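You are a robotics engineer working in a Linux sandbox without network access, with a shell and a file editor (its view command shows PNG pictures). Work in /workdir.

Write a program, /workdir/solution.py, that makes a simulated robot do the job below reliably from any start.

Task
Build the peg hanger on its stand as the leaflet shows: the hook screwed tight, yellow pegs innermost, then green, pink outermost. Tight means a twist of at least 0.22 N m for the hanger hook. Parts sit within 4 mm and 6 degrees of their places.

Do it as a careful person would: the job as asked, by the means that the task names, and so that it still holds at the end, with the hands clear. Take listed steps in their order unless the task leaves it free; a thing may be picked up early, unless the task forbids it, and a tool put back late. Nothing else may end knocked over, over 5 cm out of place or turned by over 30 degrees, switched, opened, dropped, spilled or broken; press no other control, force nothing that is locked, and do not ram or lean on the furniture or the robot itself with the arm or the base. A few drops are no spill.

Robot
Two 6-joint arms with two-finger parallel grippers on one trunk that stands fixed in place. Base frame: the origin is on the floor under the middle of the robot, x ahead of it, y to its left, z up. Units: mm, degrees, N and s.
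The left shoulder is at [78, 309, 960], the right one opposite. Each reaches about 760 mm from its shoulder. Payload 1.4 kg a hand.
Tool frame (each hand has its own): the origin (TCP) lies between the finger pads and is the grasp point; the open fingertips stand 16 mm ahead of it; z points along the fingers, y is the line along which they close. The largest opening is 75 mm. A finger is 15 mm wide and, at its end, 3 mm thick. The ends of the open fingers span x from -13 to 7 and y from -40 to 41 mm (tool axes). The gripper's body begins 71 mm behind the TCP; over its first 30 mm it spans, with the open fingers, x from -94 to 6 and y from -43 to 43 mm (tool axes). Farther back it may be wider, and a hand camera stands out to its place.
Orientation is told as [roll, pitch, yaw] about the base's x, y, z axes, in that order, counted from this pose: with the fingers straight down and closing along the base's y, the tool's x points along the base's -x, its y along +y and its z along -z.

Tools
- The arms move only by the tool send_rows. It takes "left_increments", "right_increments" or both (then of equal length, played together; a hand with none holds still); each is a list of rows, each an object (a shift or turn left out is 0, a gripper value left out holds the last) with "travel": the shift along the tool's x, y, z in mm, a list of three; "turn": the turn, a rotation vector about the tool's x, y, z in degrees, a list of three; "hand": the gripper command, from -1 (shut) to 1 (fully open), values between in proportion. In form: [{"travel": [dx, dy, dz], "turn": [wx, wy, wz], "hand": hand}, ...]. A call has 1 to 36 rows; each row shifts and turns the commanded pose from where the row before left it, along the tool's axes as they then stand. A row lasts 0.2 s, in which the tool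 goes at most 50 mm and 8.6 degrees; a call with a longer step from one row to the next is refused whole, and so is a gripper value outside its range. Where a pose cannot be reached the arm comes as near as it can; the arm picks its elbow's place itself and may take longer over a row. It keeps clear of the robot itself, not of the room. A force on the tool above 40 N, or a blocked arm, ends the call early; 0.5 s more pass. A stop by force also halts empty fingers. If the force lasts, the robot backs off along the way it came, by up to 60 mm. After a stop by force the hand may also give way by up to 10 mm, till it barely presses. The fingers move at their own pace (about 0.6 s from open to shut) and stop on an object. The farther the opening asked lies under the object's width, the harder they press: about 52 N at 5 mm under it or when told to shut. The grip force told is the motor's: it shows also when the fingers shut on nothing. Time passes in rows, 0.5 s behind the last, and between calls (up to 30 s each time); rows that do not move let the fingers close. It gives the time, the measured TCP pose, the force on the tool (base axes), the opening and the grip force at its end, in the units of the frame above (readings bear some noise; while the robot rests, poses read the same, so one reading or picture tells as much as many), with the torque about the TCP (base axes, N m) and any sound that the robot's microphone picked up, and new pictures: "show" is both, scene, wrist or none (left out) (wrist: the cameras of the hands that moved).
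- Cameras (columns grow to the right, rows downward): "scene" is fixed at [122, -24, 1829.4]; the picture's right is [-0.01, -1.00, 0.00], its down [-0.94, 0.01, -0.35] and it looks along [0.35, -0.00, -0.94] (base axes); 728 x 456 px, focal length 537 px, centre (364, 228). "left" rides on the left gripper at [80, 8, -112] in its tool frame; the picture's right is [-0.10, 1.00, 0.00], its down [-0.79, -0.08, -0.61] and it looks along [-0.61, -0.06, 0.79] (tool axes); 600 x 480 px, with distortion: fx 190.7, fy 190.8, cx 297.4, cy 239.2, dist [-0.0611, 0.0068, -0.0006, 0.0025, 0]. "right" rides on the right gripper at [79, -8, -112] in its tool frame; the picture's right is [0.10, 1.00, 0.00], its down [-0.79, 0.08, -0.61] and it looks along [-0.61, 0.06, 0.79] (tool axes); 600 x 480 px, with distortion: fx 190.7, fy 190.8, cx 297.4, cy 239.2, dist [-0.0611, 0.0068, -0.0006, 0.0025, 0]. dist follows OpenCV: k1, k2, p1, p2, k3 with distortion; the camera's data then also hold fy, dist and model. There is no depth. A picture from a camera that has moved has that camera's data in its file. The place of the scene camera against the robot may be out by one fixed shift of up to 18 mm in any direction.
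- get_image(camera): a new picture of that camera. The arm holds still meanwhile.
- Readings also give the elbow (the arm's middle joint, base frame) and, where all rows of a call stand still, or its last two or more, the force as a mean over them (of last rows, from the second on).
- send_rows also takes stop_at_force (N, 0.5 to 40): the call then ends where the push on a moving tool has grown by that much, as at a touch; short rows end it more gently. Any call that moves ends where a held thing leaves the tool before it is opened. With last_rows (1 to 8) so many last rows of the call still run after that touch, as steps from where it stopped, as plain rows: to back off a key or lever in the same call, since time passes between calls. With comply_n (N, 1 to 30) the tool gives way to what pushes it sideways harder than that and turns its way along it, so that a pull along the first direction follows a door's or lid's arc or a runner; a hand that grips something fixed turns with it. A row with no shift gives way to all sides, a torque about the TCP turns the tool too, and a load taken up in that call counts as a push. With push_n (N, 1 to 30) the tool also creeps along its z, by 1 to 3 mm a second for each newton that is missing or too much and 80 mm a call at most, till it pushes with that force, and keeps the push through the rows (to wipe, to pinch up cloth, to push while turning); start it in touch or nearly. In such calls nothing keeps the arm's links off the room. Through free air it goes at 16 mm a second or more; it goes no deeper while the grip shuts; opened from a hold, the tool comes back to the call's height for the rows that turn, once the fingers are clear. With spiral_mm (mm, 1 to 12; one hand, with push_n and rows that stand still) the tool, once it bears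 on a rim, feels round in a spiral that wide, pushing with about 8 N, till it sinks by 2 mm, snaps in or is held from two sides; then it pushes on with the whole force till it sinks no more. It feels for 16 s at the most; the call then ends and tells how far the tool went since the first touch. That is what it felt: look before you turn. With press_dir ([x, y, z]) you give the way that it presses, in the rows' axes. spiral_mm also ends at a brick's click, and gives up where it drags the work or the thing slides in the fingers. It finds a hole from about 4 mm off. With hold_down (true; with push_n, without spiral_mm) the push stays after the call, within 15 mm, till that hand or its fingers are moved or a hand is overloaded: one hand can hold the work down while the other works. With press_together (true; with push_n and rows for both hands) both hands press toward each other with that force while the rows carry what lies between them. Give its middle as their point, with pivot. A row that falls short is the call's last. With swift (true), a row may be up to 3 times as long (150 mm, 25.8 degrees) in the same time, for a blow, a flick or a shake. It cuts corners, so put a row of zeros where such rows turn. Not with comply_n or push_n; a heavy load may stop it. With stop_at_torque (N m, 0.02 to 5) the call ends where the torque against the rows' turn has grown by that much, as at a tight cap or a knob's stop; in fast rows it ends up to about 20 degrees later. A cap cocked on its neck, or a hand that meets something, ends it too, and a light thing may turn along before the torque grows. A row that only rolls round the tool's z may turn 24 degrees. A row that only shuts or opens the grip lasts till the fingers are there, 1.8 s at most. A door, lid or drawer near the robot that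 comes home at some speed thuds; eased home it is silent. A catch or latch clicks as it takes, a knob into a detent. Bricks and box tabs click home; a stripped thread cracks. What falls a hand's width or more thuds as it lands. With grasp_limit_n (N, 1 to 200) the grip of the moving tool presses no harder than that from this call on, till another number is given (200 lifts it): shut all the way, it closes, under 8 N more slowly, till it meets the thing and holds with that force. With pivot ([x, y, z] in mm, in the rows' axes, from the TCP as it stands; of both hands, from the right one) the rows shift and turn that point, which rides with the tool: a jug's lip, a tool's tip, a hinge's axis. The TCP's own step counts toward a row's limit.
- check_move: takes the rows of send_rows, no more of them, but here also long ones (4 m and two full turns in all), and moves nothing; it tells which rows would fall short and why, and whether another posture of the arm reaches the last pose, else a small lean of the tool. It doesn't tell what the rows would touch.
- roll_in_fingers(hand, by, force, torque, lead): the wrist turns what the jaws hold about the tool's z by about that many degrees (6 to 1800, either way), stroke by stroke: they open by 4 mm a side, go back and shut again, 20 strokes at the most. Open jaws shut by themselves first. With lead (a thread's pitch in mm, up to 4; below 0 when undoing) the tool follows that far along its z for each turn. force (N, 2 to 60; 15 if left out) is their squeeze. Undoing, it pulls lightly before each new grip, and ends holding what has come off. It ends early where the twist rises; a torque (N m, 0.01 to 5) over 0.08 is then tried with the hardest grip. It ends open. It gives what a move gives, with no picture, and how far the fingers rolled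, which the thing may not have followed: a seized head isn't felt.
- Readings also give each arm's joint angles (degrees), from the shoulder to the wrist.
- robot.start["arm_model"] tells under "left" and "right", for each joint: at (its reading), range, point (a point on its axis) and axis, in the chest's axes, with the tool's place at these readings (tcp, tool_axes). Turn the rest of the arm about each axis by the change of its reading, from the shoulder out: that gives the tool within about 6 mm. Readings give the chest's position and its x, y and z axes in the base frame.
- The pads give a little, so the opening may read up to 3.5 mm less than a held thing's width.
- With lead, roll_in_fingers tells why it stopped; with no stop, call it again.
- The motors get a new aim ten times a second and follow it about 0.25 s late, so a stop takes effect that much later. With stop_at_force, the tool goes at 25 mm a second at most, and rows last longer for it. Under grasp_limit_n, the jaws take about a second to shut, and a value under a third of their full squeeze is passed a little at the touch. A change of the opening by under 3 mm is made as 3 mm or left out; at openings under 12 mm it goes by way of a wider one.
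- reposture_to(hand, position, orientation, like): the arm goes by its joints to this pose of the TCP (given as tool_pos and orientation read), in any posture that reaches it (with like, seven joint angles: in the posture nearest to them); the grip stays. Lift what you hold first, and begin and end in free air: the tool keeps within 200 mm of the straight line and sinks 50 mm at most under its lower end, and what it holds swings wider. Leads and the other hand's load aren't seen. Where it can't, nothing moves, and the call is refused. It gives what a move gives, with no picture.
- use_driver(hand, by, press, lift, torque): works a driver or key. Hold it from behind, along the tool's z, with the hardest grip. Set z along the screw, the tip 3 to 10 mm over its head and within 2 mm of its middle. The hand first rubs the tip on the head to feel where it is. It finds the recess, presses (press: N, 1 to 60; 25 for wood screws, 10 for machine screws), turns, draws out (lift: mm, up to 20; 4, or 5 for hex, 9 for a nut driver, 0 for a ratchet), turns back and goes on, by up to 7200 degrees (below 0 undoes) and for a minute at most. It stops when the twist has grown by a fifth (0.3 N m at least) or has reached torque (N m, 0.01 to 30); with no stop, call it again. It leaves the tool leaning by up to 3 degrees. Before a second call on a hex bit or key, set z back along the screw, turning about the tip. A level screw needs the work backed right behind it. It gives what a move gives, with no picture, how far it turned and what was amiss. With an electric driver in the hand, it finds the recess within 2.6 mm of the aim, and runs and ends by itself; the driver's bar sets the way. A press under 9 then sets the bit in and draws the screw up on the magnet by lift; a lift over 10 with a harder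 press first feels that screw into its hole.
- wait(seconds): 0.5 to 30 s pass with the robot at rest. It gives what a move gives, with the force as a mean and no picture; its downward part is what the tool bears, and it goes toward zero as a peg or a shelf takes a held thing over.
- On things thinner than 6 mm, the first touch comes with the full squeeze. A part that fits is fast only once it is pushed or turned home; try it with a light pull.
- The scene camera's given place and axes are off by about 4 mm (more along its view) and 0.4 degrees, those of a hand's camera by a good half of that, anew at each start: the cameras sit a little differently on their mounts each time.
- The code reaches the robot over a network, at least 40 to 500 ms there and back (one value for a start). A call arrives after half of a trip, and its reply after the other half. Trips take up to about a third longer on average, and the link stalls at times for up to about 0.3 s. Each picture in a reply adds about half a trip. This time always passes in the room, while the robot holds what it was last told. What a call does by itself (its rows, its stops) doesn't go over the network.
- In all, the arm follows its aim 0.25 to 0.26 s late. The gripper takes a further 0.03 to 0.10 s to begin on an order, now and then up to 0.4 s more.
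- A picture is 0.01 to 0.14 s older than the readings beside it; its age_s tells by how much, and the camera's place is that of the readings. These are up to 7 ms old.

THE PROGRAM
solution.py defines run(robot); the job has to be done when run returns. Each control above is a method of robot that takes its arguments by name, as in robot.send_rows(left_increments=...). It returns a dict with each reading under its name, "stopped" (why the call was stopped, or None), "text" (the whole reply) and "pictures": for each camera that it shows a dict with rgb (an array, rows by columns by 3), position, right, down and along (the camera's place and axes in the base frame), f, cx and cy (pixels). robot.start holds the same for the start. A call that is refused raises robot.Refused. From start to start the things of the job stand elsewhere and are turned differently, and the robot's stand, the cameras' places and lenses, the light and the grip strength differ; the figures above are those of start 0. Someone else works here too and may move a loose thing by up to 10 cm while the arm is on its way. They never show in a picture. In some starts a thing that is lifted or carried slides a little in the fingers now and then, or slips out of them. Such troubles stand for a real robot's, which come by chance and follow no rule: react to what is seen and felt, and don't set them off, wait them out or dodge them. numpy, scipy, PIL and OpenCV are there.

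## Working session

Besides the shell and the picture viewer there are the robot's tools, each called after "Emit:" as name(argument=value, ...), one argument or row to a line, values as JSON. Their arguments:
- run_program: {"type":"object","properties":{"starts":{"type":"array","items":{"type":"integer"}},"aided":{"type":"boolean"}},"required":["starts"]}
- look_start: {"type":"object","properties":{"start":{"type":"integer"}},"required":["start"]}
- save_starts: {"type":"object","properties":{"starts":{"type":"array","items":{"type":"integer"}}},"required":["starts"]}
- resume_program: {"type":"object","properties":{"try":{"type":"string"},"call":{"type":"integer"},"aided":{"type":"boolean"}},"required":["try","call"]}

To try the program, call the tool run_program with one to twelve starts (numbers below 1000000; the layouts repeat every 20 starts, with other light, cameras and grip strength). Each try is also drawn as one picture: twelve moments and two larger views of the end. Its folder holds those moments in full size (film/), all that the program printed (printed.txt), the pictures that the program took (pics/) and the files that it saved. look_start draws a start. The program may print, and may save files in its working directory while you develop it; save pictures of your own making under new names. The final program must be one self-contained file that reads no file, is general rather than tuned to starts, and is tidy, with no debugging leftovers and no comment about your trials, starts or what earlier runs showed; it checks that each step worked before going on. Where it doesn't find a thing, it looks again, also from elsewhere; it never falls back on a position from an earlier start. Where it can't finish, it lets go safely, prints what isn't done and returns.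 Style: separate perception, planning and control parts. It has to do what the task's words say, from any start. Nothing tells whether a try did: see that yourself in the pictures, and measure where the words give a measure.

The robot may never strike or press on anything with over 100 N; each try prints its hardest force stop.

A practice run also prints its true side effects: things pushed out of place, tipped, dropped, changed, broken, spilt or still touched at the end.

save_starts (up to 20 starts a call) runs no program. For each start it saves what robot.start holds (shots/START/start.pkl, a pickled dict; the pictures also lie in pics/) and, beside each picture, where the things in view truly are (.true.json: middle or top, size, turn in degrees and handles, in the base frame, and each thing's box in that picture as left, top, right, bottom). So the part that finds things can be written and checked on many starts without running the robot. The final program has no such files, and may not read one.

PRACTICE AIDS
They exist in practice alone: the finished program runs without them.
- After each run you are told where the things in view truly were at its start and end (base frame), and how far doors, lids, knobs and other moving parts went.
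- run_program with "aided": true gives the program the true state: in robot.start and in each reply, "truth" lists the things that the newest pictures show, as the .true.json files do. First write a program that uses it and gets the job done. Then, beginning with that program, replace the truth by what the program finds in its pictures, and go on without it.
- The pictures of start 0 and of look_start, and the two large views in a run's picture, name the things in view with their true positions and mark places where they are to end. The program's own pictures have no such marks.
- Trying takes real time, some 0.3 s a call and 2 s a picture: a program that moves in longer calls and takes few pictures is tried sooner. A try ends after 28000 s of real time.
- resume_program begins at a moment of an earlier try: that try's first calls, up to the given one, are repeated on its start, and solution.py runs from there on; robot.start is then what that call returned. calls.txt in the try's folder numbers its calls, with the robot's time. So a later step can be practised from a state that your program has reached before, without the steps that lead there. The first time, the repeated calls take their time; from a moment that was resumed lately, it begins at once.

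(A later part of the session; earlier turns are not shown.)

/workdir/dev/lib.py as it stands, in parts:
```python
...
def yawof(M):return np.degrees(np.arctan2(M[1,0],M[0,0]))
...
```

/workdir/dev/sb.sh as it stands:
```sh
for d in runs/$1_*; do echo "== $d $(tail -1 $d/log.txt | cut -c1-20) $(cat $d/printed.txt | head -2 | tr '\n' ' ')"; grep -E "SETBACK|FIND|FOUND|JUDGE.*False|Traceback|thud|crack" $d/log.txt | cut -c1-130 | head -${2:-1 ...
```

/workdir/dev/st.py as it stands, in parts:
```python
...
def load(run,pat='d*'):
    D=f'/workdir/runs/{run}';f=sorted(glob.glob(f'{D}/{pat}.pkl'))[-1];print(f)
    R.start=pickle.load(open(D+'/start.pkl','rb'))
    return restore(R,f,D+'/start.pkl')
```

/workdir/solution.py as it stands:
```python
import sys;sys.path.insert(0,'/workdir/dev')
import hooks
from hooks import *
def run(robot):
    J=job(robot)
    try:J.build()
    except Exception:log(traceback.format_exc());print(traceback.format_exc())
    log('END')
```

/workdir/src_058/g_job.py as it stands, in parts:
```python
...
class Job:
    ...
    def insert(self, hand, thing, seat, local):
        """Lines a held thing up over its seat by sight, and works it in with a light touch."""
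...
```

Emit:
run_program(
  starts=[198,200,202,203,204,205,206,207,208,209,210,219],
)

```text
start 198: the program ran to its end; ended at 2485 s after 823 calls; force stops 0; side effects: none; picture: runs/058_start198/film.png
truly, at the start (base frame, mm): hanger hub middle [626.0, 252.0, 765.0], turned -76.0 degrees; hanger arm middle [393.0, 287.0, 761.0], turned -108.0 degrees; hanger arm middle [440.0, 271.0, 761.0], turned -108.0 degrees; hanger arm middle [488.0, 255.0, 761.0], turned -108.0 degrees; hanger arm middle [535.0, 240.0, 761.0], turned -108.0 degrees; hanging peg middle [510.0, -369.0, 797.0], turned -90.0 degrees; hanging peg middle [460.0, -231.0, 797.0], turned -90.0 degrees; hanging peg middle [460.0, -369.0, 797.0], turned -90.0 degrees; hanging peg middle [560.0, -369.0, 797.0], turned -90.0 degrees; hanging peg middle [460.0, -323.0, 797.0], turned -90.0 degrees; hanging peg middle [510.0, -277.0, 797.0], turned -90.0 degrees; hanging peg middle [560.0, -231.0, 797.0], turned -90.0 degrees; hanging peg middle [510.0, -231.0, 797.0], turned -90.0 degrees; hanging peg middle [560.0, -277.0, 797.0], turned -90.0 degrees; hanging peg middle [560.0, -323.0, 797.0], turned -90.0 degrees; hanging peg middle [460.0, -277.0, 797.0], turned -90.0 degrees
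truly, at the end (base frame, mm): hanger hub middle [535.0, 0.0, 850.0], turned -134.0 degrees; hanger arm middle [597.0, -62.0, 848.0], turned -44.0 degrees; hanger arm middle [473.0, -63.0, 848.0], turned -134.0 degrees; hanger arm middle [597.0, 62.0, 848.0], turned 45.0 degrees; hanger arm middle [473.0, 63.0, 848.0], turned 134.0 degrees; hanging peg middle [487.0, -48.0, 830.0], turned -56.0 degrees; hanging peg middle [583.0, 49.0, 830.0], turned -87.0 degrees; hanging peg middle [486.0, 48.0, 830.0], turned -75.0 degrees; hanging peg middle [584.0, -48.0, 830.0], turned -105.0 degrees; hanging peg middle [459.0, -77.0, 830.0], turned -89.0 degrees; hanging peg middle [612.0, -76.0, 830.0], turned -150.0 degrees; hanging peg middle [459.0, 77.0, 830.0], turned -28.0 degrees; hanging peg middle [612.0, 77.0, 830.0], turned -120.0 degrees; hanging peg middle [430.0, -106.0, 830.0], turned -70.0 degrees; hanging peg middle [431.0, 106.0, 830.0], turned -58.0 degrees; hanging peg middle [639.0, 104.0, 830.0], turned -103.0 degrees

start 200: the program ran to its end; ended at 2181 s after 792 calls; force stops 0; side effects: none; picture: runs/058_start200/film.png
truly, at the start (base frame, mm): hanger hub middle [551.0, 158.0, 765.0], turned -94.0 degrees; hanger arm middle [414.0, 295.0, 761.0], turned -74.0 degrees; hanger arm middle [462.0, 308.0, 761.0], turned -74.0 degrees; hanger arm middle [510.0, 322.0, 761.0], turned -74.0 degrees; hanger arm middle [558.0, 336.0, 761.0], turned -74.0 degrees; hanging peg middle [510.0, -369.0, 797.0], turned -90.0 degrees; hanging peg middle [460.0, -231.0, 797.0], turned -90.0 degrees; hanging peg middle [460.0, -369.0, 797.0], turned -90.0 degrees; hanging peg middle [560.0, -369.0, 797.0], turned -90.0 degrees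; hanging peg middle [460.0, -323.0, 797.0], turned -90.0 degrees; hanging peg middle [510.0, -277.0, 797.0], turned -90.0 degrees; hanging peg middle [560.0, -231.0, 797.0], turned -90.0 degrees; hanging peg middle [510.0, -231.0, 797.0], turned -90.0 degrees; hanging peg middle [560.0, -277.0, 797.0], turned -90.0 degrees; hanging peg middle [560.0, -323.0, 797.0], turned -90.0 degrees; hanging peg middle [460.0, -277.0, 797.0], turned -90.0 degrees
truly, at the end (base frame, mm): hanger hub middle [535.0, 0.0, 850.0], turned -135.0 degrees; hanger arm middle [597.0, 62.0, 848.0], turned 45.0 degrees; hanger arm middle [473.0, -62.0, 848.0], turned -135.0 degrees; hanger arm middle [598.0, -61.0, 848.0], turned -44.0 degrees; hanger arm middle [473.0, 62.0, 848.0], turned 135.0 degrees; hanging peg middle [585.0, -47.0, 830.0], turned -75.0 degrees; hanging peg middle [584.0, 49.0, 830.0], turned -88.0 degrees; hanging peg middle [486.0, 49.0, 830.0], turned -76.0 degrees; hanging peg middle [487.0, -48.0, 830.0], turned -123.0 degrees; hanging peg middle [459.0, 76.0, 830.0], turned -89.0 degrees; hanging peg middle [613.0, -75.0, 830.0], turned -58.0 degrees; hanging peg middle [459.0, -76.0, 830.0], turned -75.0 degrees; hanging peg middle [612.0, 77.0, 830.0], turned -104.0 degrees; hanging peg middle [430.0, -104.0, 830.0], turned -136.0 degrees; hanging peg middle [430.0, 104.0, 830.0], turned -42.0 degrees; hanging peg middle [640.0, 106.0, 830.0], turned -90.0 degrees

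start 202: the program ran to its end; ended at 2290 s after 827 calls; force stops 0; side effects: none; picture: runs/058_start202/film.png
truly, at the start (base frame, mm): hanger hub middle [744.0, 202.0, 765.0], turned -117.0 degrees; hanger arm middle [415.0, 226.0, 761.0], turned -90.0 degrees; hanger arm middle [465.0, 226.0, 761.0], turned -90.0 degrees; hanger arm middle [515.0, 226.0, 761.0], turned -90.0 degrees; hanger arm middle [565.0, 226.0, 761.0], turned -90.0 degrees; hanging peg middle [510.0, -369.0, 797.0], turned -90.0 degrees; hanging peg middle [460.0, -231.0, 797.0], turned -90.0 degrees; hanging peg middle [460.0, -369.0, 797.0], turned -90.0 degrees; hanging peg middle [560.0, -369.0, 797.0], turned -90.0 degrees; hanging peg middle [460.0, -323.0, 797.0], turned -90.0 degrees; hanging peg middle [510.0, -277.0, 797.0], turned -90.0 degrees; hanging peg middle [560.0, -231.0, 797.0], turned -90.0 degrees; hanging peg middle [510.0, -231.0, 797.0], turned -90.0 degrees; hanging peg middle [560.0, -277.0, 797.0], turned -90.0 degrees; hanging peg middle [560.0, -323.0, 797.0], turned -90.0 degrees; hanging peg middle [460.0, -277.0, 797.0], turned -90.0 degrees
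truly, at the end (base frame, mm): hanger hub middle [535.0, 0.0, 850.0], turned -135.0 degrees; hanger arm middle [598.0, 62.0, 848.0], turned 45.0 degrees; hanger arm middle [473.0, -62.0, 848.0], turned -135.0 degrees; hanger arm middle [598.0, -61.0, 848.0], turned -44.0 degrees; hanger arm middle [473.0, 62.0, 848.0], turned 136.0 degrees; hanging peg middle [584.0, -48.0, 830.0], turned -75.0 degrees; hanging peg middle [583.0, 48.0, 830.0], turned -89.0 degrees; hanging peg middle [486.0, 48.0, 830.0], turned -70.0 degrees; hanging peg middle [486.0, -48.0, 830.0], turned -95.0 degrees; hanging peg middle [458.0, 76.0, 830.0], turned -87.0 degrees; hanging peg middle [458.0, -76.0, 830.0], turned -45.0 degrees; hanging peg middle [612.0, -75.0, 830.0], turned -146.0 degrees; hanging peg middle [612.0, 76.0, 830.0], turned -105.0 degrees; hanging peg middle [430.0, 103.0, 830.0], turned -122.0 degrees; hanging peg middle [430.0, -104.0, 830.0], turned -148.0 degrees; hanging peg middle [640.0, 105.0, 830.0], turned -93.0 degrees

start 203: the program ran to its end; ended at 2604 s after 967 calls; force stops 0; side effects: none; picture: runs/058_start203/film.png
truly, at the start (base frame, mm): hanger hub middle [666.0, 200.0, 765.0], turned -71.0 degrees; hanger arm middle [395.0, 251.0, 761.0], turned -81.0 degrees; hanger arm middle [444.0, 259.0, 761.0], turned -81.0 degrees; hanger arm middle [494.0, 266.0, 761.0], turned -81.0 degrees; hanger arm middle [543.0, 274.0, 761.0], turned -81.0 degrees; hanging peg middle [510.0, -369.0, 797.0], turned -90.0 degrees; hanging peg middle [460.0, -231.0, 797.0], turned -90.0 degrees; hanging peg middle [460.0, -369.0, 797.0], turned -90.0 degrees; hanging peg middle [560.0, -369.0, 797.0], turned -90.0 degrees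; hanging peg middle [460.0, -323.0, 797.0], turned -90.0 degrees; hanging peg middle [510.0, -277.0, 797.0], turned -90.0 degrees; hanging peg middle [510.0, -231.0, 797.0], turned -90.0 degrees; hanging peg middle [560.0, -277.0, 797.0], turned -90.0 degrees; hanging peg middle [560.0, -323.0, 797.0], turned -90.0 degrees; hanging peg middle [460.0, -277.0, 797.0], turned -90.0 degrees; hanging peg middle [510.0, -323.0, 797.0], turned -90.0 degrees
truly, at the end (base frame, mm): hanger hub middle [535.0, 0.0, 850.0], turned -135.0 degrees; hanger arm middle [474.0, 63.0, 848.0], turned 134.0 degrees; hanger arm middle [598.0, 62.0, 848.0], turned 44.0 degrees; hanger arm middle [596.0, -63.0, 848.0], turned -46.0 degrees; hanger arm middle [473.0, -62.0, 848.0], turned -135.0 degrees; hanging peg middle [583.0, -48.0, 830.0], turned -73.0 degrees; hanging peg middle [584.0, 48.0, 830.0], turned -90.0 degrees; hanging peg middle [487.0, -47.0, 830.0], turned -70.0 degrees; hanging peg middle [487.0, 49.0, 830.0], turned -119.0 degrees; hanging peg middle [458.0, -77.0, 830.0], turned -87.0 degrees; hanging peg middle [459.0, 78.0, 830.0], turned -89.0 degrees; hanging peg middle [610.0, -78.0, 830.0], turned -41.0 degrees; hanging peg middle [612.0, 77.0, 830.0], turned -105.0 degrees; hanging peg middle [430.0, -105.0, 830.0], turned -135.0 degrees; hanging peg middle [638.0, -107.0, 830.0], turned -108.0 degrees; hanging peg middle [641.0, 105.0, 830.0], turned -109.0 degrees

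start 204: the program ran to its end; ended at 2274 s after 798 calls; force stops 0; side effects: none; picture: runs/058_start204/film.png
truly, at the start (base frame, mm): hanger hub middle [689.0, 192.0, 765.0], turned -118.0 degrees; hanger arm middle [410.0, 333.0, 761.0], turned -123.0 degrees; hanger arm middle [452.0, 305.0, 761.0], turned -123.0 degrees; hanger arm middle [494.0, 278.0, 761.0], turned -123.0 degrees; hanger arm middle [535.0, 251.0, 761.0], turned -123.0 degrees; hanging peg middle [510.0, -369.0, 797.0], turned -90.0 degrees; hanging peg middle [460.0, -231.0, 797.0], turned -90.0 degrees; hanging peg middle [460.0, -369.0, 797.0], turned -90.0 degrees; hanging peg middle [560.0, -369.0, 797.0], turned -90.0 degrees; hanging peg middle [460.0, -323.0, 797.0], turned -90.0 degrees; hanging peg middle [510.0, -277.0, 797.0], turned -90.0 degrees; hanging peg middle [560.0, -231.0, 797.0], turned -90.0 degrees; hanging peg middle [510.0, -231.0, 797.0], turned -90.0 degrees; hanging peg middle [560.0, -277.0, 797.0], turned -90.0 degrees; hanging peg middle [560.0, -323.0, 797.0], turned -90.0 degrees; hanging peg middle [460.0, -277.0, 797.0], turned -90.0 degrees
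truly, at the end (base frame, mm): hanger hub middle [535.0, 0.0, 850.0], turned -135.0 degrees; hanger arm middle [596.0, -64.0, 848.0], turned -46.0 degrees; hanger arm middle [472.0, -62.0, 848.0], turned -136.0 degrees; hanger arm middle [473.0, 61.0, 848.0], turned 135.0 degrees; hanger arm middle [598.0, 61.0, 848.0], turned 44.0 degrees; hanging peg middle [487.0, 48.0, 830.0], turned -116.0 degrees; hanging peg middle [583.0, 47.0, 830.0], turned -90.0 degrees; hanging peg middle [486.0, -47.0, 830.0], turned -135.0 degrees; hanging peg middle [583.0, -49.0, 830.0], turned -93.0 degrees; hanging peg middle [458.0, -76.0, 830.0], turned -142.0 degrees; hanging peg middle [458.0, 76.0, 830.0], turned -33.0 degrees; hanging peg middle [610.0, -78.0, 830.0], turned -41.0 degrees; hanging peg middle [612.0, 75.0, 830.0], turned -116.0 degrees; hanging peg middle [429.0, -103.0, 830.0], turned -47.0 degrees; hanging peg middle [639.0, -106.0, 830.0], turned -105.0 degrees; hanging peg middle [641.0, 102.0, 830.0], turned -105.0 degrees

start 205: the program ran to its end; ended at 2510 s after 837 calls; force stops 0; side effects: none; picture: runs/058_start205/film.png
truly, at the start (base frame, mm): hanger hub middle [651.0, 237.0, 765.0], turned -115.0 degrees; hanger arm middle [398.0, 186.0, 761.0], turned -54.0 degrees; hanger arm middle [438.0, 216.0, 761.0], turned -54.0 degrees; hanger arm middle [479.0, 245.0, 761.0], turned -54.0 degrees; hanger arm middle [519.0, 275.0, 761.0], turned -54.0 degrees; hanging peg middle [510.0, -369.0, 797.0], turned -90.0 degrees; hanging peg middle [460.0, -231.0, 797.0], turned -90.0 degrees; hanging peg middle [460.0, -369.0, 797.0], turned -90.0 degrees; hanging peg middle [560.0, -369.0, 797.0], turned -90.0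 degrees; hanging peg middle [460.0, -323.0, 797.0], turned -90.0 degrees; hanging peg middle [510.0, -277.0, 797.0], turned -90.0 degrees; hanging peg middle [560.0, -231.0, 797.0], turned -90.0 degrees; hanging peg middle [510.0, -231.0, 797.0], turned -90.0 degrees; hanging peg middle [560.0, -277.0, 797.0], turned -90.0 degrees; hanging peg middle [560.0, -323.0, 797.0], turned -90.0 degrees; hanging peg middle [460.0, -277.0, 797.0], turned -90.0 degrees
truly, at the end (base frame, mm): hanger hub middle [535.0, 0.0, 850.0], turned -136.0 degrees; hanger arm middle [597.0, -63.0, 848.0], turned -45.0 degrees; hanger arm middle [598.0, 61.0, 848.0], turned 44.0 degrees; hanger arm middle [473.0, -62.0, 848.0], turned -135.0 degrees; hanger arm middle [473.0, 62.0, 848.0], turned 135.0 degrees; hanging peg middle [584.0, -49.0, 830.0], turned -80.0 degrees; hanging peg middle [584.0, 47.0, 830.0], turned -90.0 degrees; hanging peg middle [487.0, 48.0, 830.0], turned -77.0 degrees; hanging peg middle [486.0, -48.0, 830.0], turned -118.0 degrees; hanging peg middle [459.0, 76.0, 830.0], turned -94.0 degrees; hanging peg middle [459.0, -76.0, 830.0], turned -90.0 degrees; hanging peg middle [612.0, -77.0, 830.0], turned -148.0 degrees; hanging peg middle [613.0, 75.0, 830.0], turned -118.0 degrees; hanging peg middle [430.0, 104.0, 830.0], turned -92.0 degrees; hanging peg middle [640.0, -106.0, 830.0], turned -138.0 degrees; hanging peg middle [641.0, 103.0, 830.0], turned -83.0 degrees

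start 206: the program ran to its end; ended at 2452 s after 883 calls; force stops 0; side effects: none; picture: runs/058_start206/film.png
truly, at the start (base frame, mm): hanger hub middle [682.0, 204.0, 765.0], turned -54.0 degrees; hanger arm middle [413.0, 324.0, 761.0], turned -80.0 degrees; hanger arm middle [462.0, 332.0, 761.0], turned -80.0 degrees; hanger arm middle [511.0, 341.0, 761.0], turned -80.0 degrees; hanger arm middle [561.0, 349.0, 761.0], turned -80.0 degrees; hanging peg middle [510.0, -369.0, 797.0], turned -90.0 degrees; hanging peg middle [460.0, -231.0, 797.0], turned -90.0 degrees; hanging peg middle [460.0, -369.0, 797.0], turned -90.0 degrees; hanging peg middle [560.0, -369.0, 797.0], turned -90.0 degrees; hanging peg middle [460.0, -323.0, 797.0], turned -90.0 degrees; hanging peg middle [510.0, -277.0, 797.0], turned -90.0 degrees; hanging peg middle [560.0, -231.0, 797.0], turned -90.0 degrees; hanging peg middle [510.0, -231.0, 797.0], turned -90.0 degrees; hanging peg middle [560.0, -277.0, 797.0], turned -90.0 degrees; hanging peg middle [560.0, -323.0, 797.0], turned -90.0 degrees; hanging peg middle [460.0, -277.0, 797.0], turned -90.0 degrees
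truly, at the end (base frame, mm): hanger hub middle [535.0, 0.0, 850.0], turned -135.0 degrees; hanger arm middle [597.0, 62.0, 848.0], turned 45.0 degrees; hanger arm middle [472.0, 62.0, 848.0], turned 135.0 degrees; hanger arm middle [596.0, -63.0, 848.0], turned -46.0 degrees; hanger arm middle [472.0, -61.0, 848.0], turned -136.0 degrees; hanging peg middle [485.0, -47.0, 830.0], turned -65.0 degrees; hanging peg middle [583.0, 48.0, 830.0], turned -90.0 degrees; hanging peg middle [487.0, 48.0, 830.0], turned -72.0 degrees; hanging peg middle [582.0, -49.0, 830.0], turned -87.0 degrees; hanging peg middle [458.0, 77.0, 830.0], turned -119.0 degrees; hanging peg middle [458.0, -75.0, 830.0], turned 13.0 degrees; hanging peg middle [611.0, -78.0, 830.0], turned -91.0 degrees; hanging peg middle [611.0, 76.0, 830.0], turned -115.0 degrees; hanging peg middle [429.0, -103.0, 830.0], turned -137.0 degrees; hanging peg middle [638.0, -106.0, 830.0], turned -106.0 degrees; hanging peg middle [639.0, 104.0, 830.0], turned -104.0 degrees

start 207: the program ran to its end; ended at 2562 s after 958 calls; force stops 0; side effects: none; picture: runs/058_start207/film.png
truly, at the start (base frame, mm): hanger hub middle [668.0, 192.0, 765.0], turned -52.0 degrees; hanger arm middle [408.0, 336.0, 761.0], turned -118.0 degrees; hanger arm middle [452.0, 312.0, 761.0], turned -118.0 degrees; hanger arm middle [496.0, 288.0, 761.0], turned -118.0 degrees; hanger arm middle [540.0, 265.0, 761.0], turned -118.0 degrees; hanging peg middle [510.0, -369.0, 797.0], turned -90.0 degrees; hanging peg middle [460.0, -231.0, 797.0], turned -90.0 degrees; hanging peg middle [460.0, -369.0, 797.0], turned -90.0 degrees; hanging peg middle [560.0, -369.0, 797.0], turned -90.0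 degrees; hanging peg middle [460.0, -323.0, 797.0], turned -90.0 degrees; hanging peg middle [510.0, -277.0, 797.0], turned -90.0 degrees; hanging peg middle [560.0, -231.0, 797.0], turned -90.0 degrees; hanging peg middle [510.0, -231.0, 797.0], turned -90.0 degrees; hanging peg middle [560.0, -277.0, 797.0], turned -90.0 degrees; hanging peg middle [560.0, -323.0, 797.0], turned -90.0 degrees; hanging peg middle [460.0, -277.0, 797.0], turned -90.0 degrees
truly, at the end (base frame, mm): hanger hub middle [535.0, 0.0, 850.0], turned -135.0 degrees; hanger arm middle [472.0, 62.0, 848.0], turned 135.0 degrees; hanger arm middle [596.0, -63.0, 848.0], turned -46.0 degrees; hanger arm middle [473.0, -62.0, 848.0], turned -135.0 degrees; hanger arm middle [597.0, 62.0, 848.0], turned 45.0 degrees; hanging peg middle [582.0, -49.0, 830.0], turned -95.0 degrees; hanging peg middle [584.0, 48.0, 830.0], turned -87.0 degrees; hanging peg middle [486.0, 48.0, 830.0], turned -122.0 degrees; hanging peg middle [486.0, -48.0, 830.0], turned -94.0 degrees; hanging peg middle [458.0, 77.0, 830.0], turned 2.0 degrees; hanging peg middle [610.0, -77.0, 830.0], turned -114.0 degrees; hanging peg middle [458.0, -77.0, 830.0], turned -59.0 degrees; hanging peg middle [611.0, 76.0, 830.0], turned -104.0 degrees; hanging peg middle [431.0, -105.0, 830.0], turned -71.0 degrees; hanging peg middle [638.0, -106.0, 830.0], turned -122.0 degrees; hanging peg middle [640.0, 105.0, 830.0], turned -90.0 degrees

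start 208: the program ran to its end; ended at 2340 s after 835 calls; force stops 0; side effects: none; picture: runs/058_start208/film.png
truly, at the start (base frame, mm): hanger hub middle [698.0, 226.0, 765.0], turned -108.0 degrees; hanger arm middle [379.0, 240.0, 761.0], turned -67.0 degrees; hanger arm middle [425.0, 260.0, 761.0], turned -67.0 degrees; hanger arm middle [471.0, 279.0, 761.0], turned -67.0 degrees; hanger arm middle [517.0, 299.0, 761.0], turned -67.0 degrees; hanging peg middle [510.0, -369.0, 797.0], turned -90.0 degrees; hanging peg middle [460.0, -231.0, 797.0], turned -90.0 degrees; hanging peg middle [460.0, -369.0, 797.0], turned -90.0 degrees; hanging peg middle [560.0, -369.0, 797.0], turned -90.0 degrees; hanging peg middle [460.0, -323.0, 797.0], turned -90.0 degrees; hanging peg middle [510.0, -277.0, 797.0], turned -90.0 degrees; hanging peg middle [560.0, -231.0, 797.0], turned -90.0 degrees; hanging peg middle [510.0, -231.0, 797.0], turned -90.0 degrees; hanging peg middle [560.0, -277.0, 797.0], turned -90.0 degrees; hanging peg middle [560.0, -323.0, 797.0], turned -90.0 degrees; hanging peg middle [460.0, -277.0, 797.0], turned -90.0 degrees
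truly, at the end (base frame, mm): hanger hub middle [535.0, 0.0, 850.0], turned -133.0 degrees; hanger arm middle [597.0, 62.0, 848.0], turned 44.0 degrees; hanger arm middle [473.0, -63.0, 848.0], turned -135.0 degrees; hanger arm middle [597.0, -62.0, 848.0], turned -45.0 degrees; hanger arm middle [473.0, 62.0, 848.0], turned 134.0 degrees; hanging peg middle [583.0, -48.0, 830.0], turned -75.0 degrees; hanging peg middle [583.0, 49.0, 830.0], turned -88.0 degrees; hanging peg middle [487.0, -49.0, 830.0], turned -58.0 degrees; hanging peg middle [487.0, 48.0, 830.0], turned -122.0 degrees; hanging peg middle [459.0, 77.0, 830.0], turned -28.0 degrees; hanging peg middle [459.0, -77.0, 830.0], turned -45.0 degrees; hanging peg middle [611.0, -76.0, 830.0], turned -120.0 degrees; hanging peg middle [612.0, 76.0, 830.0], turned -119.0 degrees; hanging peg middle [431.0, -105.0, 830.0], turned -134.0 degrees; hanging peg middle [639.0, -105.0, 830.0], turned -118.0 degrees; hanging peg middle [640.0, 104.0, 830.0], turned -89.0 degrees

start 209: the program ran to its end; ended at 2324 s after 819 calls; force stops 0; side effects: none; picture: runs/058_start209/film.png
truly, at the start (base frame, mm): hanger hub middle [718.0, 238.0, 765.0], turned -112.0 degrees; hanger arm middle [402.0, 309.0, 761.0], turned -117.0 degrees; hanger arm middle [446.0, 286.0, 761.0], turned -117.0 degrees; hanger arm middle [491.0, 263.0, 761.0], turned -117.0 degrees; hanger arm middle [535.0, 240.0, 761.0], turned -117.0 degrees; hanging peg middle [510.0, -369.0, 797.0], turned -90.0 degrees; hanging peg middle [460.0, -231.0, 797.0], turned -90.0 degrees; hanging peg middle [460.0, -369.0, 797.0], turned -90.0 degrees; hanging peg middle [560.0, -369.0, 797.0], turned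 -90.0 degrees; hanging peg middle [460.0, -323.0, 797.0], turned -90.0 degrees; hanging peg middle [510.0, -277.0, 797.0], turned -90.0 degrees; hanging peg middle [560.0, -231.0, 797.0], turned -90.0 degrees; hanging peg middle [510.0, -231.0, 797.0], turned -90.0 degrees; hanging peg middle [560.0, -277.0, 797.0], turned -90.0 degrees; hanging peg middle [560.0, -323.0, 797.0], turned -90.0 degrees; hanging peg middle [460.0, -277.0, 797.0], turned -90.0 degrees
truly, at the end (base frame, mm): hanger hub middle [535.0, 0.0, 850.0], turned -135.0 degrees; hanger arm middle [597.0, -62.0, 848.0], turned -46.0 degrees; hanger arm middle [473.0, -62.0, 848.0], turned -135.0 degrees; hanger arm middle [472.0, 62.0, 848.0], turned 136.0 degrees; hanger arm middle [597.0, 62.0, 848.0], turned 45.0 degrees; hanging peg middle [583.0, -48.0, 830.0], turned -76.0 degrees; hanging peg middle [584.0, 48.0, 830.0], turned -91.0 degrees; hanging peg middle [487.0, 48.0, 830.0], turned -73.0 degrees; hanging peg middle [487.0, -48.0, 830.0], turned -121.0 degrees; hanging peg middle [611.0, -77.0, 830.0], turned -60.0 degrees; hanging peg middle [457.0, 76.0, 830.0], turned -59.0 degrees; hanging peg middle [459.0, -76.0, 830.0], turned -74.0 degrees; hanging peg middle [612.0, 77.0, 830.0], turned -105.0 degrees; hanging peg middle [639.0, -105.0, 830.0], turned -42.0 degrees; hanging peg middle [430.0, -105.0, 830.0], turned -119.0 degrees; hanging peg middle [640.0, 105.0, 830.0], turned -104.0 degrees

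start 210: the program ran to its end; ended at 2195 s after 749 calls; force stops 0; side effects: none; picture: runs/058_start210/film.png
truly, at the start (base frame, mm): hanger hub middle [536.0, 104.0, 765.0], turned -84.0 degrees; hanger arm middle [394.0, 306.0, 761.0], turned -85.0 degrees; hanger arm middle [444.0, 310.0, 761.0], turned -85.0 degrees; hanger arm middle [493.0, 314.0, 761.0], turned -85.0 degrees; hanger arm middle [543.0, 318.0, 761.0], turned -85.0 degrees; hanging peg middle [510.0, -369.0, 797.0], turned -90.0 degrees; hanging peg middle [460.0, -231.0, 797.0], turned -90.0 degrees; hanging peg middle [460.0, -369.0, 797.0], turned -90.0 degrees; hanging peg middle [560.0, -369.0, 797.0], turned -90.0 degrees; hanging peg middle [460.0, -323.0, 797.0], turned -90.0 degrees; hanging peg middle [510.0, -277.0, 797.0], turned -90.0 degrees; hanging peg middle [560.0, -231.0, 797.0], turned -90.0 degrees; hanging peg middle [510.0, -231.0, 797.0], turned -90.0 degrees; hanging peg middle [560.0, -277.0, 797.0], turned -90.0 degrees; hanging peg middle [560.0, -323.0, 797.0], turned -90.0 degrees; hanging peg middle [460.0, -277.0, 797.0], turned -90.0 degrees
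truly, at the end (base frame, mm): hanger hub middle [535.0, 0.0, 850.0], turned -134.0 degrees; hanger arm middle [473.0, -62.0, 848.0], turned -135.0 degrees; hanger arm middle [597.0, 63.0, 848.0], turned 46.0 degrees; hanger arm middle [472.0, 61.0, 848.0], turned 136.0 degrees; hanger arm middle [599.0, -60.0, 848.0], turned -43.0 degrees; hanging peg middle [584.0, -47.0, 830.0], turned -66.0 degrees; hanging peg middle [583.0, 48.0, 830.0], turned -91.0 degrees; hanging peg middle [486.0, 47.0, 830.0], turned -76.0 degrees; hanging peg middle [487.0, -48.0, 830.0], turned -108.0 degrees; hanging peg middle [457.0, 76.0, 830.0], turned -90.0 degrees; hanging peg middle [459.0, -76.0, 830.0], turned -12.0 degrees; hanging peg middle [613.0, -74.0, 830.0], turned -87.0 degrees; hanging peg middle [611.0, 77.0, 830.0], turned -102.0 degrees; hanging peg middle [429.0, 104.0, 830.0], turned -73.0 degrees; hanging peg middle [643.0, -101.0, 830.0], turned -95.0 degrees; hanging peg middle [639.0, 106.0, 830.0], turned -103.0 degrees

start 219: the program ran to its end; ended at 2118 s after 770 calls; force stops 0; side effects: none; picture: runs/058_start219/film.png
truly, at the start (base frame, mm): hanger hub middle [692.0, 205.0, 765.0], turned -109.0 degrees; hanger arm middle [409.0, 189.0, 761.0], turned -51.0 degrees; hanger arm middle [448.0, 220.0, 761.0], turned -51.0 degrees; hanger arm middle [486.0, 252.0, 761.0], turned -51.0 degrees; hanger arm middle [525.0, 284.0, 761.0], turned -51.0 degrees; hanging peg middle [510.0, -369.0, 797.0], turned -90.0 degrees; hanging peg middle [460.0, -231.0, 797.0], turned -90.0 degrees; hanging peg middle [460.0, -369.0, 797.0], turned -90.0 degrees; hanging peg middle [560.0, -369.0, 797.0], turned -90.0 degrees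; hanging peg middle [460.0, -323.0, 797.0], turned -90.0 degrees; hanging peg middle [510.0, -277.0, 797.0], turned -90.0 degrees; hanging peg middle [560.0, -231.0, 797.0], turned -90.0 degrees; hanging peg middle [510.0, -231.0, 797.0], turned -90.0 degrees; hanging peg middle [560.0, -277.0, 797.0], turned -90.0 degrees; hanging peg middle [560.0, -323.0, 797.0], turned -90.0 degrees; hanging peg middle [460.0, -277.0, 797.0], turned -90.0 degrees
truly, at the end (base frame, mm): hanger hub middle [535.0, 0.0, 850.0], turned -135.0 degrees; hanger arm middle [473.0, -62.0, 848.0], turned -135.0 degrees; hanger arm middle [597.0, 62.0, 848.0], turned 45.0 degrees; hanger arm middle [597.0, -62.0, 848.0], turned -45.0 degrees; hanger arm middle [472.0, 62.0, 848.0], turned 136.0 degrees; hanging peg middle [582.0, -48.0, 830.0], turned -78.0 degrees; hanging peg middle [583.0, 49.0, 830.0], turned -91.0 degrees; hanging peg middle [487.0, 48.0, 830.0], turned -121.0 degrees; hanging peg middle [486.0, -48.0, 830.0], turned -73.0 degrees; hanging peg middle [458.0, 76.0, 830.0], turned -75.0 degrees; hanging peg middle [610.0, -77.0, 830.0], turned -153.0 degrees; hanging peg middle [458.0, -76.0, 830.0], turned -56.0 degrees; hanging peg middle [611.0, 77.0, 830.0], turned -104.0 degrees; hanging peg middle [429.0, 104.0, 830.0], turned -72.0 degrees; hanging peg middle [637.0, -105.0, 830.0], turned -90.0 degrees; hanging peg middle [640.0, 105.0, 830.0], turned -90.0 degrees
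```

```bash
cd /workdir; bash dev/sb.sh 058 8; for d in runs/058_*; do echo "$d $(grep -cE 'TRUE UP' $d/log.txt) $(grep -E 'pull' $d/log.txt | tail -1)"; done; grep -E "askew|TRUE UP|PLACED pink|DUMP.*(check|square)" runs/058_start210/log.txt | tail -32 | cut -c1-150
```

```text
== runs/058_start198 [2484] END 
== runs/058_start200 [2181] END 
== runs/058_start202 [2290] END 
[265] JUDGE blue arm [3.84 1.66 7.09] 5.64 False
== runs/058_start203 [2604] END 
== runs/058_start204 [2274] END 
[1762] SETBACK the green peg is not in the fingers as it should be
[1796] FOUND green peg [462.92  80.1  876.31] [0.02 0.01 1.  ] 138.36 seat
[1796] SETBACK the green peg did not stay where it was put
== runs/058_start205 [2510] END 
== runs/058_start206 [2452] END 
[1870] SETBACK stopped in row 21 (right hand): the held thing left the tool; the commanded pose is now the measured one
[1876] FIND ['green peg']
[1882] FOUND green peg [ 457.23 -325.23  843.38] [-0.01 -0.02  1.  ] -0.55 seat
[2219] SETBACK the pink peg is not in the fingers as it should be
== runs/058_start207 [2562] END 
[574] SETBACK the white hook is not in the fingers as it should be
== runs/058_start208 [2340] END 
== runs/058_start209 [2324] END 
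== runs/058_start210 [2195] END 
== runs/058_start219 [2118] END 
runs/058_start198 0 [1328] pull 0.54 43.80
runs/058_start200 0 [1217] pull 0.49 44.00
runs/058_start202 0 [1291] pull 0.60 7.40
runs/058_start203 2 [1349] pull 0.60 43.70
runs/058_start204 0 [1242] pull 0.52 43.80
runs/058_start205 0 [1433] pull 0.59 43.70
runs/058_start206 1 [1329] pull 0.59 44.00
runs/058_start207 3 [1252] pull 0.60 43.80
runs/058_start208 0 [1223] pull 0.59 7.00
runs/058_start209 1 [1243] pull 0.51 43.90
runs/058_start210 0 [1208] pull 0.57 43.70
runs/058_start219 0 [1166] pull 0.62 43.80
[492] DUMP d0180_check_the_arms_1 call 180 real 403 cpu 59
[1272] askew -1.97 -3.28 2.62 [-0.65  1.04  0.05]
[1356] askew 0.41 -0.47 0.03 [-0.06 -0.55 -0.82]
[1423] askew -2.81 -1.63 2.22 [-0.02  0.5  -0.63]
[1492] askew 1.77 2.15 -1.96 [ 0.1  -0.08 -0.85]
[1578] askew 2.30 -0.50 -0.90 [ 0.17  1.43 -0.72]
[1657] askew 1.22 1.05 -1.13 [-0.09 -0.36 -1.13]
[1724] askew -1.66 -0.64 1.15 [ 0.7   0.33 -0.62]
[1790] askew -0.06 0.73 -0.33 [-0.35 -0.08 -1.27]
[1887] askew -0.25 -0.67 0.46 [-0.35  0.13 -0.86]
[1891] askew 0.28 -0.03 -0.13 [ 0.54  0.42 -0.47]
[1899] PLACED pink peg [ 1.12 -1.7   0.29 -0.1   0.03 -0.1 ]
[1975] askew 0.06 -0.22 0.08 [-0.71 -0.52 -3.11]
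[1984] PLACED pink peg [ 0.71  1.59  0.47  0.6  -0.48 -0.64]
[2049] askew -1.86 -0.22 3.76 [ 0.42  0.18 -1.08]
[2054] askew 1.61 2.46 0.85 [ 0.56  0.67 -0.26]
[2057] askew 2.83 2.53 -2.68 [ 1.12 -0.41 -0.15]
[2061] askew 0.38 -0.41 -2.28 [ 0.33 -0.28 -0.44]
[2065] askew -1.72 -2.31 2.02 [-0.47 -0.23 -1.75]
[2069] askew 0.37 -0.21 -0.08 [-0.37 -1.12 -0.42]
[2077] PLACED pink peg [ 2.32  4.43  0.71 -0.51  0.79  0.03]
[2133] askew 0.22 0.53 -0.37 [-0.18  0.55 -1.6 ]
[2138] askew 0.16 0.40 -0.28 [-0.9   0.25 -1.6 ]
[2146] PLACED pink peg [ 0.29  0.71 -0.28  1.17  1.81  0.35]
[2146] DUMP d0738_check_the_hanger_1 call 738 real 1490 cpu 175
```

```bash
cd /workdir && cat > /tmp/fin.py <<'E'
import sys;sys.path.insert(0,'/workdir/dev')
from lib import *
import glob
T={198:[(430,-106),(431,106),(639,104)],200:[(430,-104),(430,104),(640,106)],202:[(430,103),(430,-104),(640,105)],203:[(430,-105),(638,-107),(641,105)],204:[(429,-103),(639,-106),(641,102)],205:[(430,104),(640,-106),(641,103)],206:[(429,-103),(638,-106),(639,104)],207:[(431,-105),(638,-106),(640,105)],208:[(431,-105),(639,-105),(640,104)],209:[(639,-105),(430,-105),(640,105)],210:[(429,104),(643,-101),(639,106)],219:[(429,104),(637,-105),(640,105)]}
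for s,ps in T.items():
    D=f'runs/058_start{s}'
    d=pickle.load(open(sorted(glob.glob(D+'/v*.pkl'))[-1],'rb'));sq=pickle.load(open(sorted(glob.glob(D+'/d*.pkl'))[-1],'rb'))['flags']['square']
    arms=[M for n,c,M,h,u in d['things'] if n=='arm'];hub=[M for n,c,M,h,u in d['things'] if n=='hub'][0];st=[M for n,c,M,h,u in d['things'] if n=='stand'][0]
    f=lambda a:(a%90)-45
    out=[]
    for x,y in ps:
        a=np.degrees(np.arctan2(y,x-535));M=min(arms,key=lambda M:abs((yawof(M)-a+180)%360-180))
        out.append(f'{a:5.0f}: true {f(a):5.1f} bel {f(yawof(M))-f(yawof(sq)):5.1f}')
    print(s,f'square {f(yawof(sq)):5.1f} hub {f(yawof(hub))-f(yawof(sq)):5.1f} |',' | '.join(out))
E
python3 /tmp/fin.py; awk '/check_the_hanger_1/{f=1} f' runs/058_start210/log.txt | grep "see" | cut -c1-330
```

```text
198 square  -0.2 hub   1.5 |  -135: true   0.3 bel   0.6 |   134: true  -0.5 bel  -0.7 |    45: true   0.0 bel  -0.8
200 square   0.3 hub  -0.0 |  -135: true  -0.3 bel  -0.6 |   135: true   0.3 bel  -0.0 |    45: true   0.3 bel  -0.4
202 square   0.0 hub  -0.2 |   136: true   0.6 bel   0.9 |  -135: true  -0.3 bel   0.0 |    45: true   0.0 bel  -0.4
203 square  -0.4 hub   0.6 |  -135: true   0.0 bel   0.2 |   -46: true  -1.1 bel  -0.9 |    45: true  -0.3 bel  -0.6
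204 square  -0.7 hub   0.8 |  -136: true  -0.8 bel  -0.4 |   -46: true  -0.5 bel  -0.3 |    44: true  -1.1 bel   1.1
205 square  -0.3 hub  -0.5 |   135: true   0.3 bel  -0.3 |   -45: true  -0.3 bel  -0.8 |    44: true  -0.8 bel  -0.9
206 square  -0.8 hub   0.3 |  -136: true  -0.8 bel  -1.0 |   -46: true  -0.8 bel  -0.8 |    45: true   0.0 bel  -0.4
207 square  -0.7 hub   0.5 |  -135: true   0.3 bel   0.3 |   -46: true  -0.8 bel  -0.7 |    45: true   0.0 bel  -1.0
208 square  -0.3 hub   1.6 |  -135: true   0.3 bel   0.5 |   -45: true  -0.3 bel  -0.3 |    45: true  -0.3 bel  -0.8
209 square   0.2 hub   0.3 |   -45: true  -0.3 bel  -0.6 |  -135: true   0.0 bel  -0.3 |    45: true   0.0 bel  -0.3
210 square  -0.1 hub   0.5 |   136: true   0.5 bel   0.1 |   -43: true   1.9 bel   0.9 |    46: true   0.5 bel  -0.1
219 square  -0.6 hub   0.3 |   136: true   0.5 bel   0.4 |   -46: true  -0.8 bel  -0.7 |    45: true   0.0 bel  -0.3
   see #254 | stand 0.90/0.7/95 0.6 X1 | hub 0.74/0.3/30 0.3 X0 | hook 0.72/0.9/123 0.7 X2 | arm 0.63/0.2/20 0.3 X1 | peg 0.64/0.4/28 0.4 X1 | peg 0.37/0.4/33 1.2 X4 | peg 0.55/0.3/20 1.1 X1 | arm 0.72/0.5/128 1.0 X2 | peg 0.62/0.8/93 0.3 X1 | peg 0.69/0.8/92 1.4 X6 | peg 0.67/0.8/106 1.6 X1 | arm 0.86/0.6/129 0.4 X1 | peg 0.74/
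   see #255 | stand 0.92/0.6/87 1.1 X2 | hub 0.67/0.4/32 0.2 X1 | hook 0.85/1.0/103 1.0 X3 | arm 0.55/0.4/36 1.6 X3 | peg 0.71/0.4/30 0.4 X1 | peg 0.73/0.6/32 0.8 X4 | peg 0.81/0.7/40 0.9 X2 | arm 0.82/0.5/137 1.1 X8 | peg 0.69/0.8/72 0.4 X2 | peg 0.72/0.8/104 0.8 X8 | peg 0.78/0.8/138 1.2 X5 | arm 0.64/0.5/61 0.5 X1 | peg 0.55/
   see #256 | stand 0.84/0.6/88 1.3 X1 | hub 0.58/0.4/31 0.5 X1 | hook 0.83/0.9/127 1.3 X1 | arm 0.72/0.3/44 1.6 X2 | peg 0.62/0.5/38 0.6 X1 | peg 0.70/0.7/55 1.0 X9 | peg 0.57/0.6/46 0.3 X3 | arm 0.88/0.5/119 0.5 X4 | peg 0.76/0.8/85 0.4 X6 | peg 0.77/0.8/80 0.9 X6 | peg 0.71/0.8/103 1.1 X1 | arm 0.77/0.5/124 1.8 X8 | peg 0.62/
   see #257 | stand 0.88/0.6/86 1.3 X1 | hub 0.78/0.3/30 0.3 X0 | hook 0.80/1.0/118 0.6 X0 | arm 0.86/0.5/104 1.3 X3 | peg 0.77/0.8/77 1.0 X3 | peg 0.69/0.8/84 0.8 X2 | peg 0.62/0.8/85 0.8 X1 | arm 0.72/0.5/60 0.8 X2 | peg 0.33/0.3/23 0.8 X2 | peg 0.65/0.8/68 0.5 X2 | peg 0.69/0.8/62 0.7 X1 | arm 0.80/0.5/130 1.1 X14 | peg 0.86/
```

```bash
cd /workdir && python3 dev/build.py && cp solution.py solution_058.py && wc solution.py && grep -n -E "LOG|DUMP|TRACE|NOTE|open\(|pickle|import " solution.py | head -30; python3 -m pyflakes solution.py 2>&1 | head
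```

```text
/workdir/solution.py 2544 lines; longest 139
  2544  15342 129263 solution.py
6:import collections
7:import contextlib
8:import functools
9:import itertools
10:from dataclasses import dataclass, field
12:import cv2
13:import numpy as np
14:from scipy.spatial import ConvexHull, cKDTree
15:from scipy.spatial.transform import Rotation
python3.13: No module named pyflakes
```

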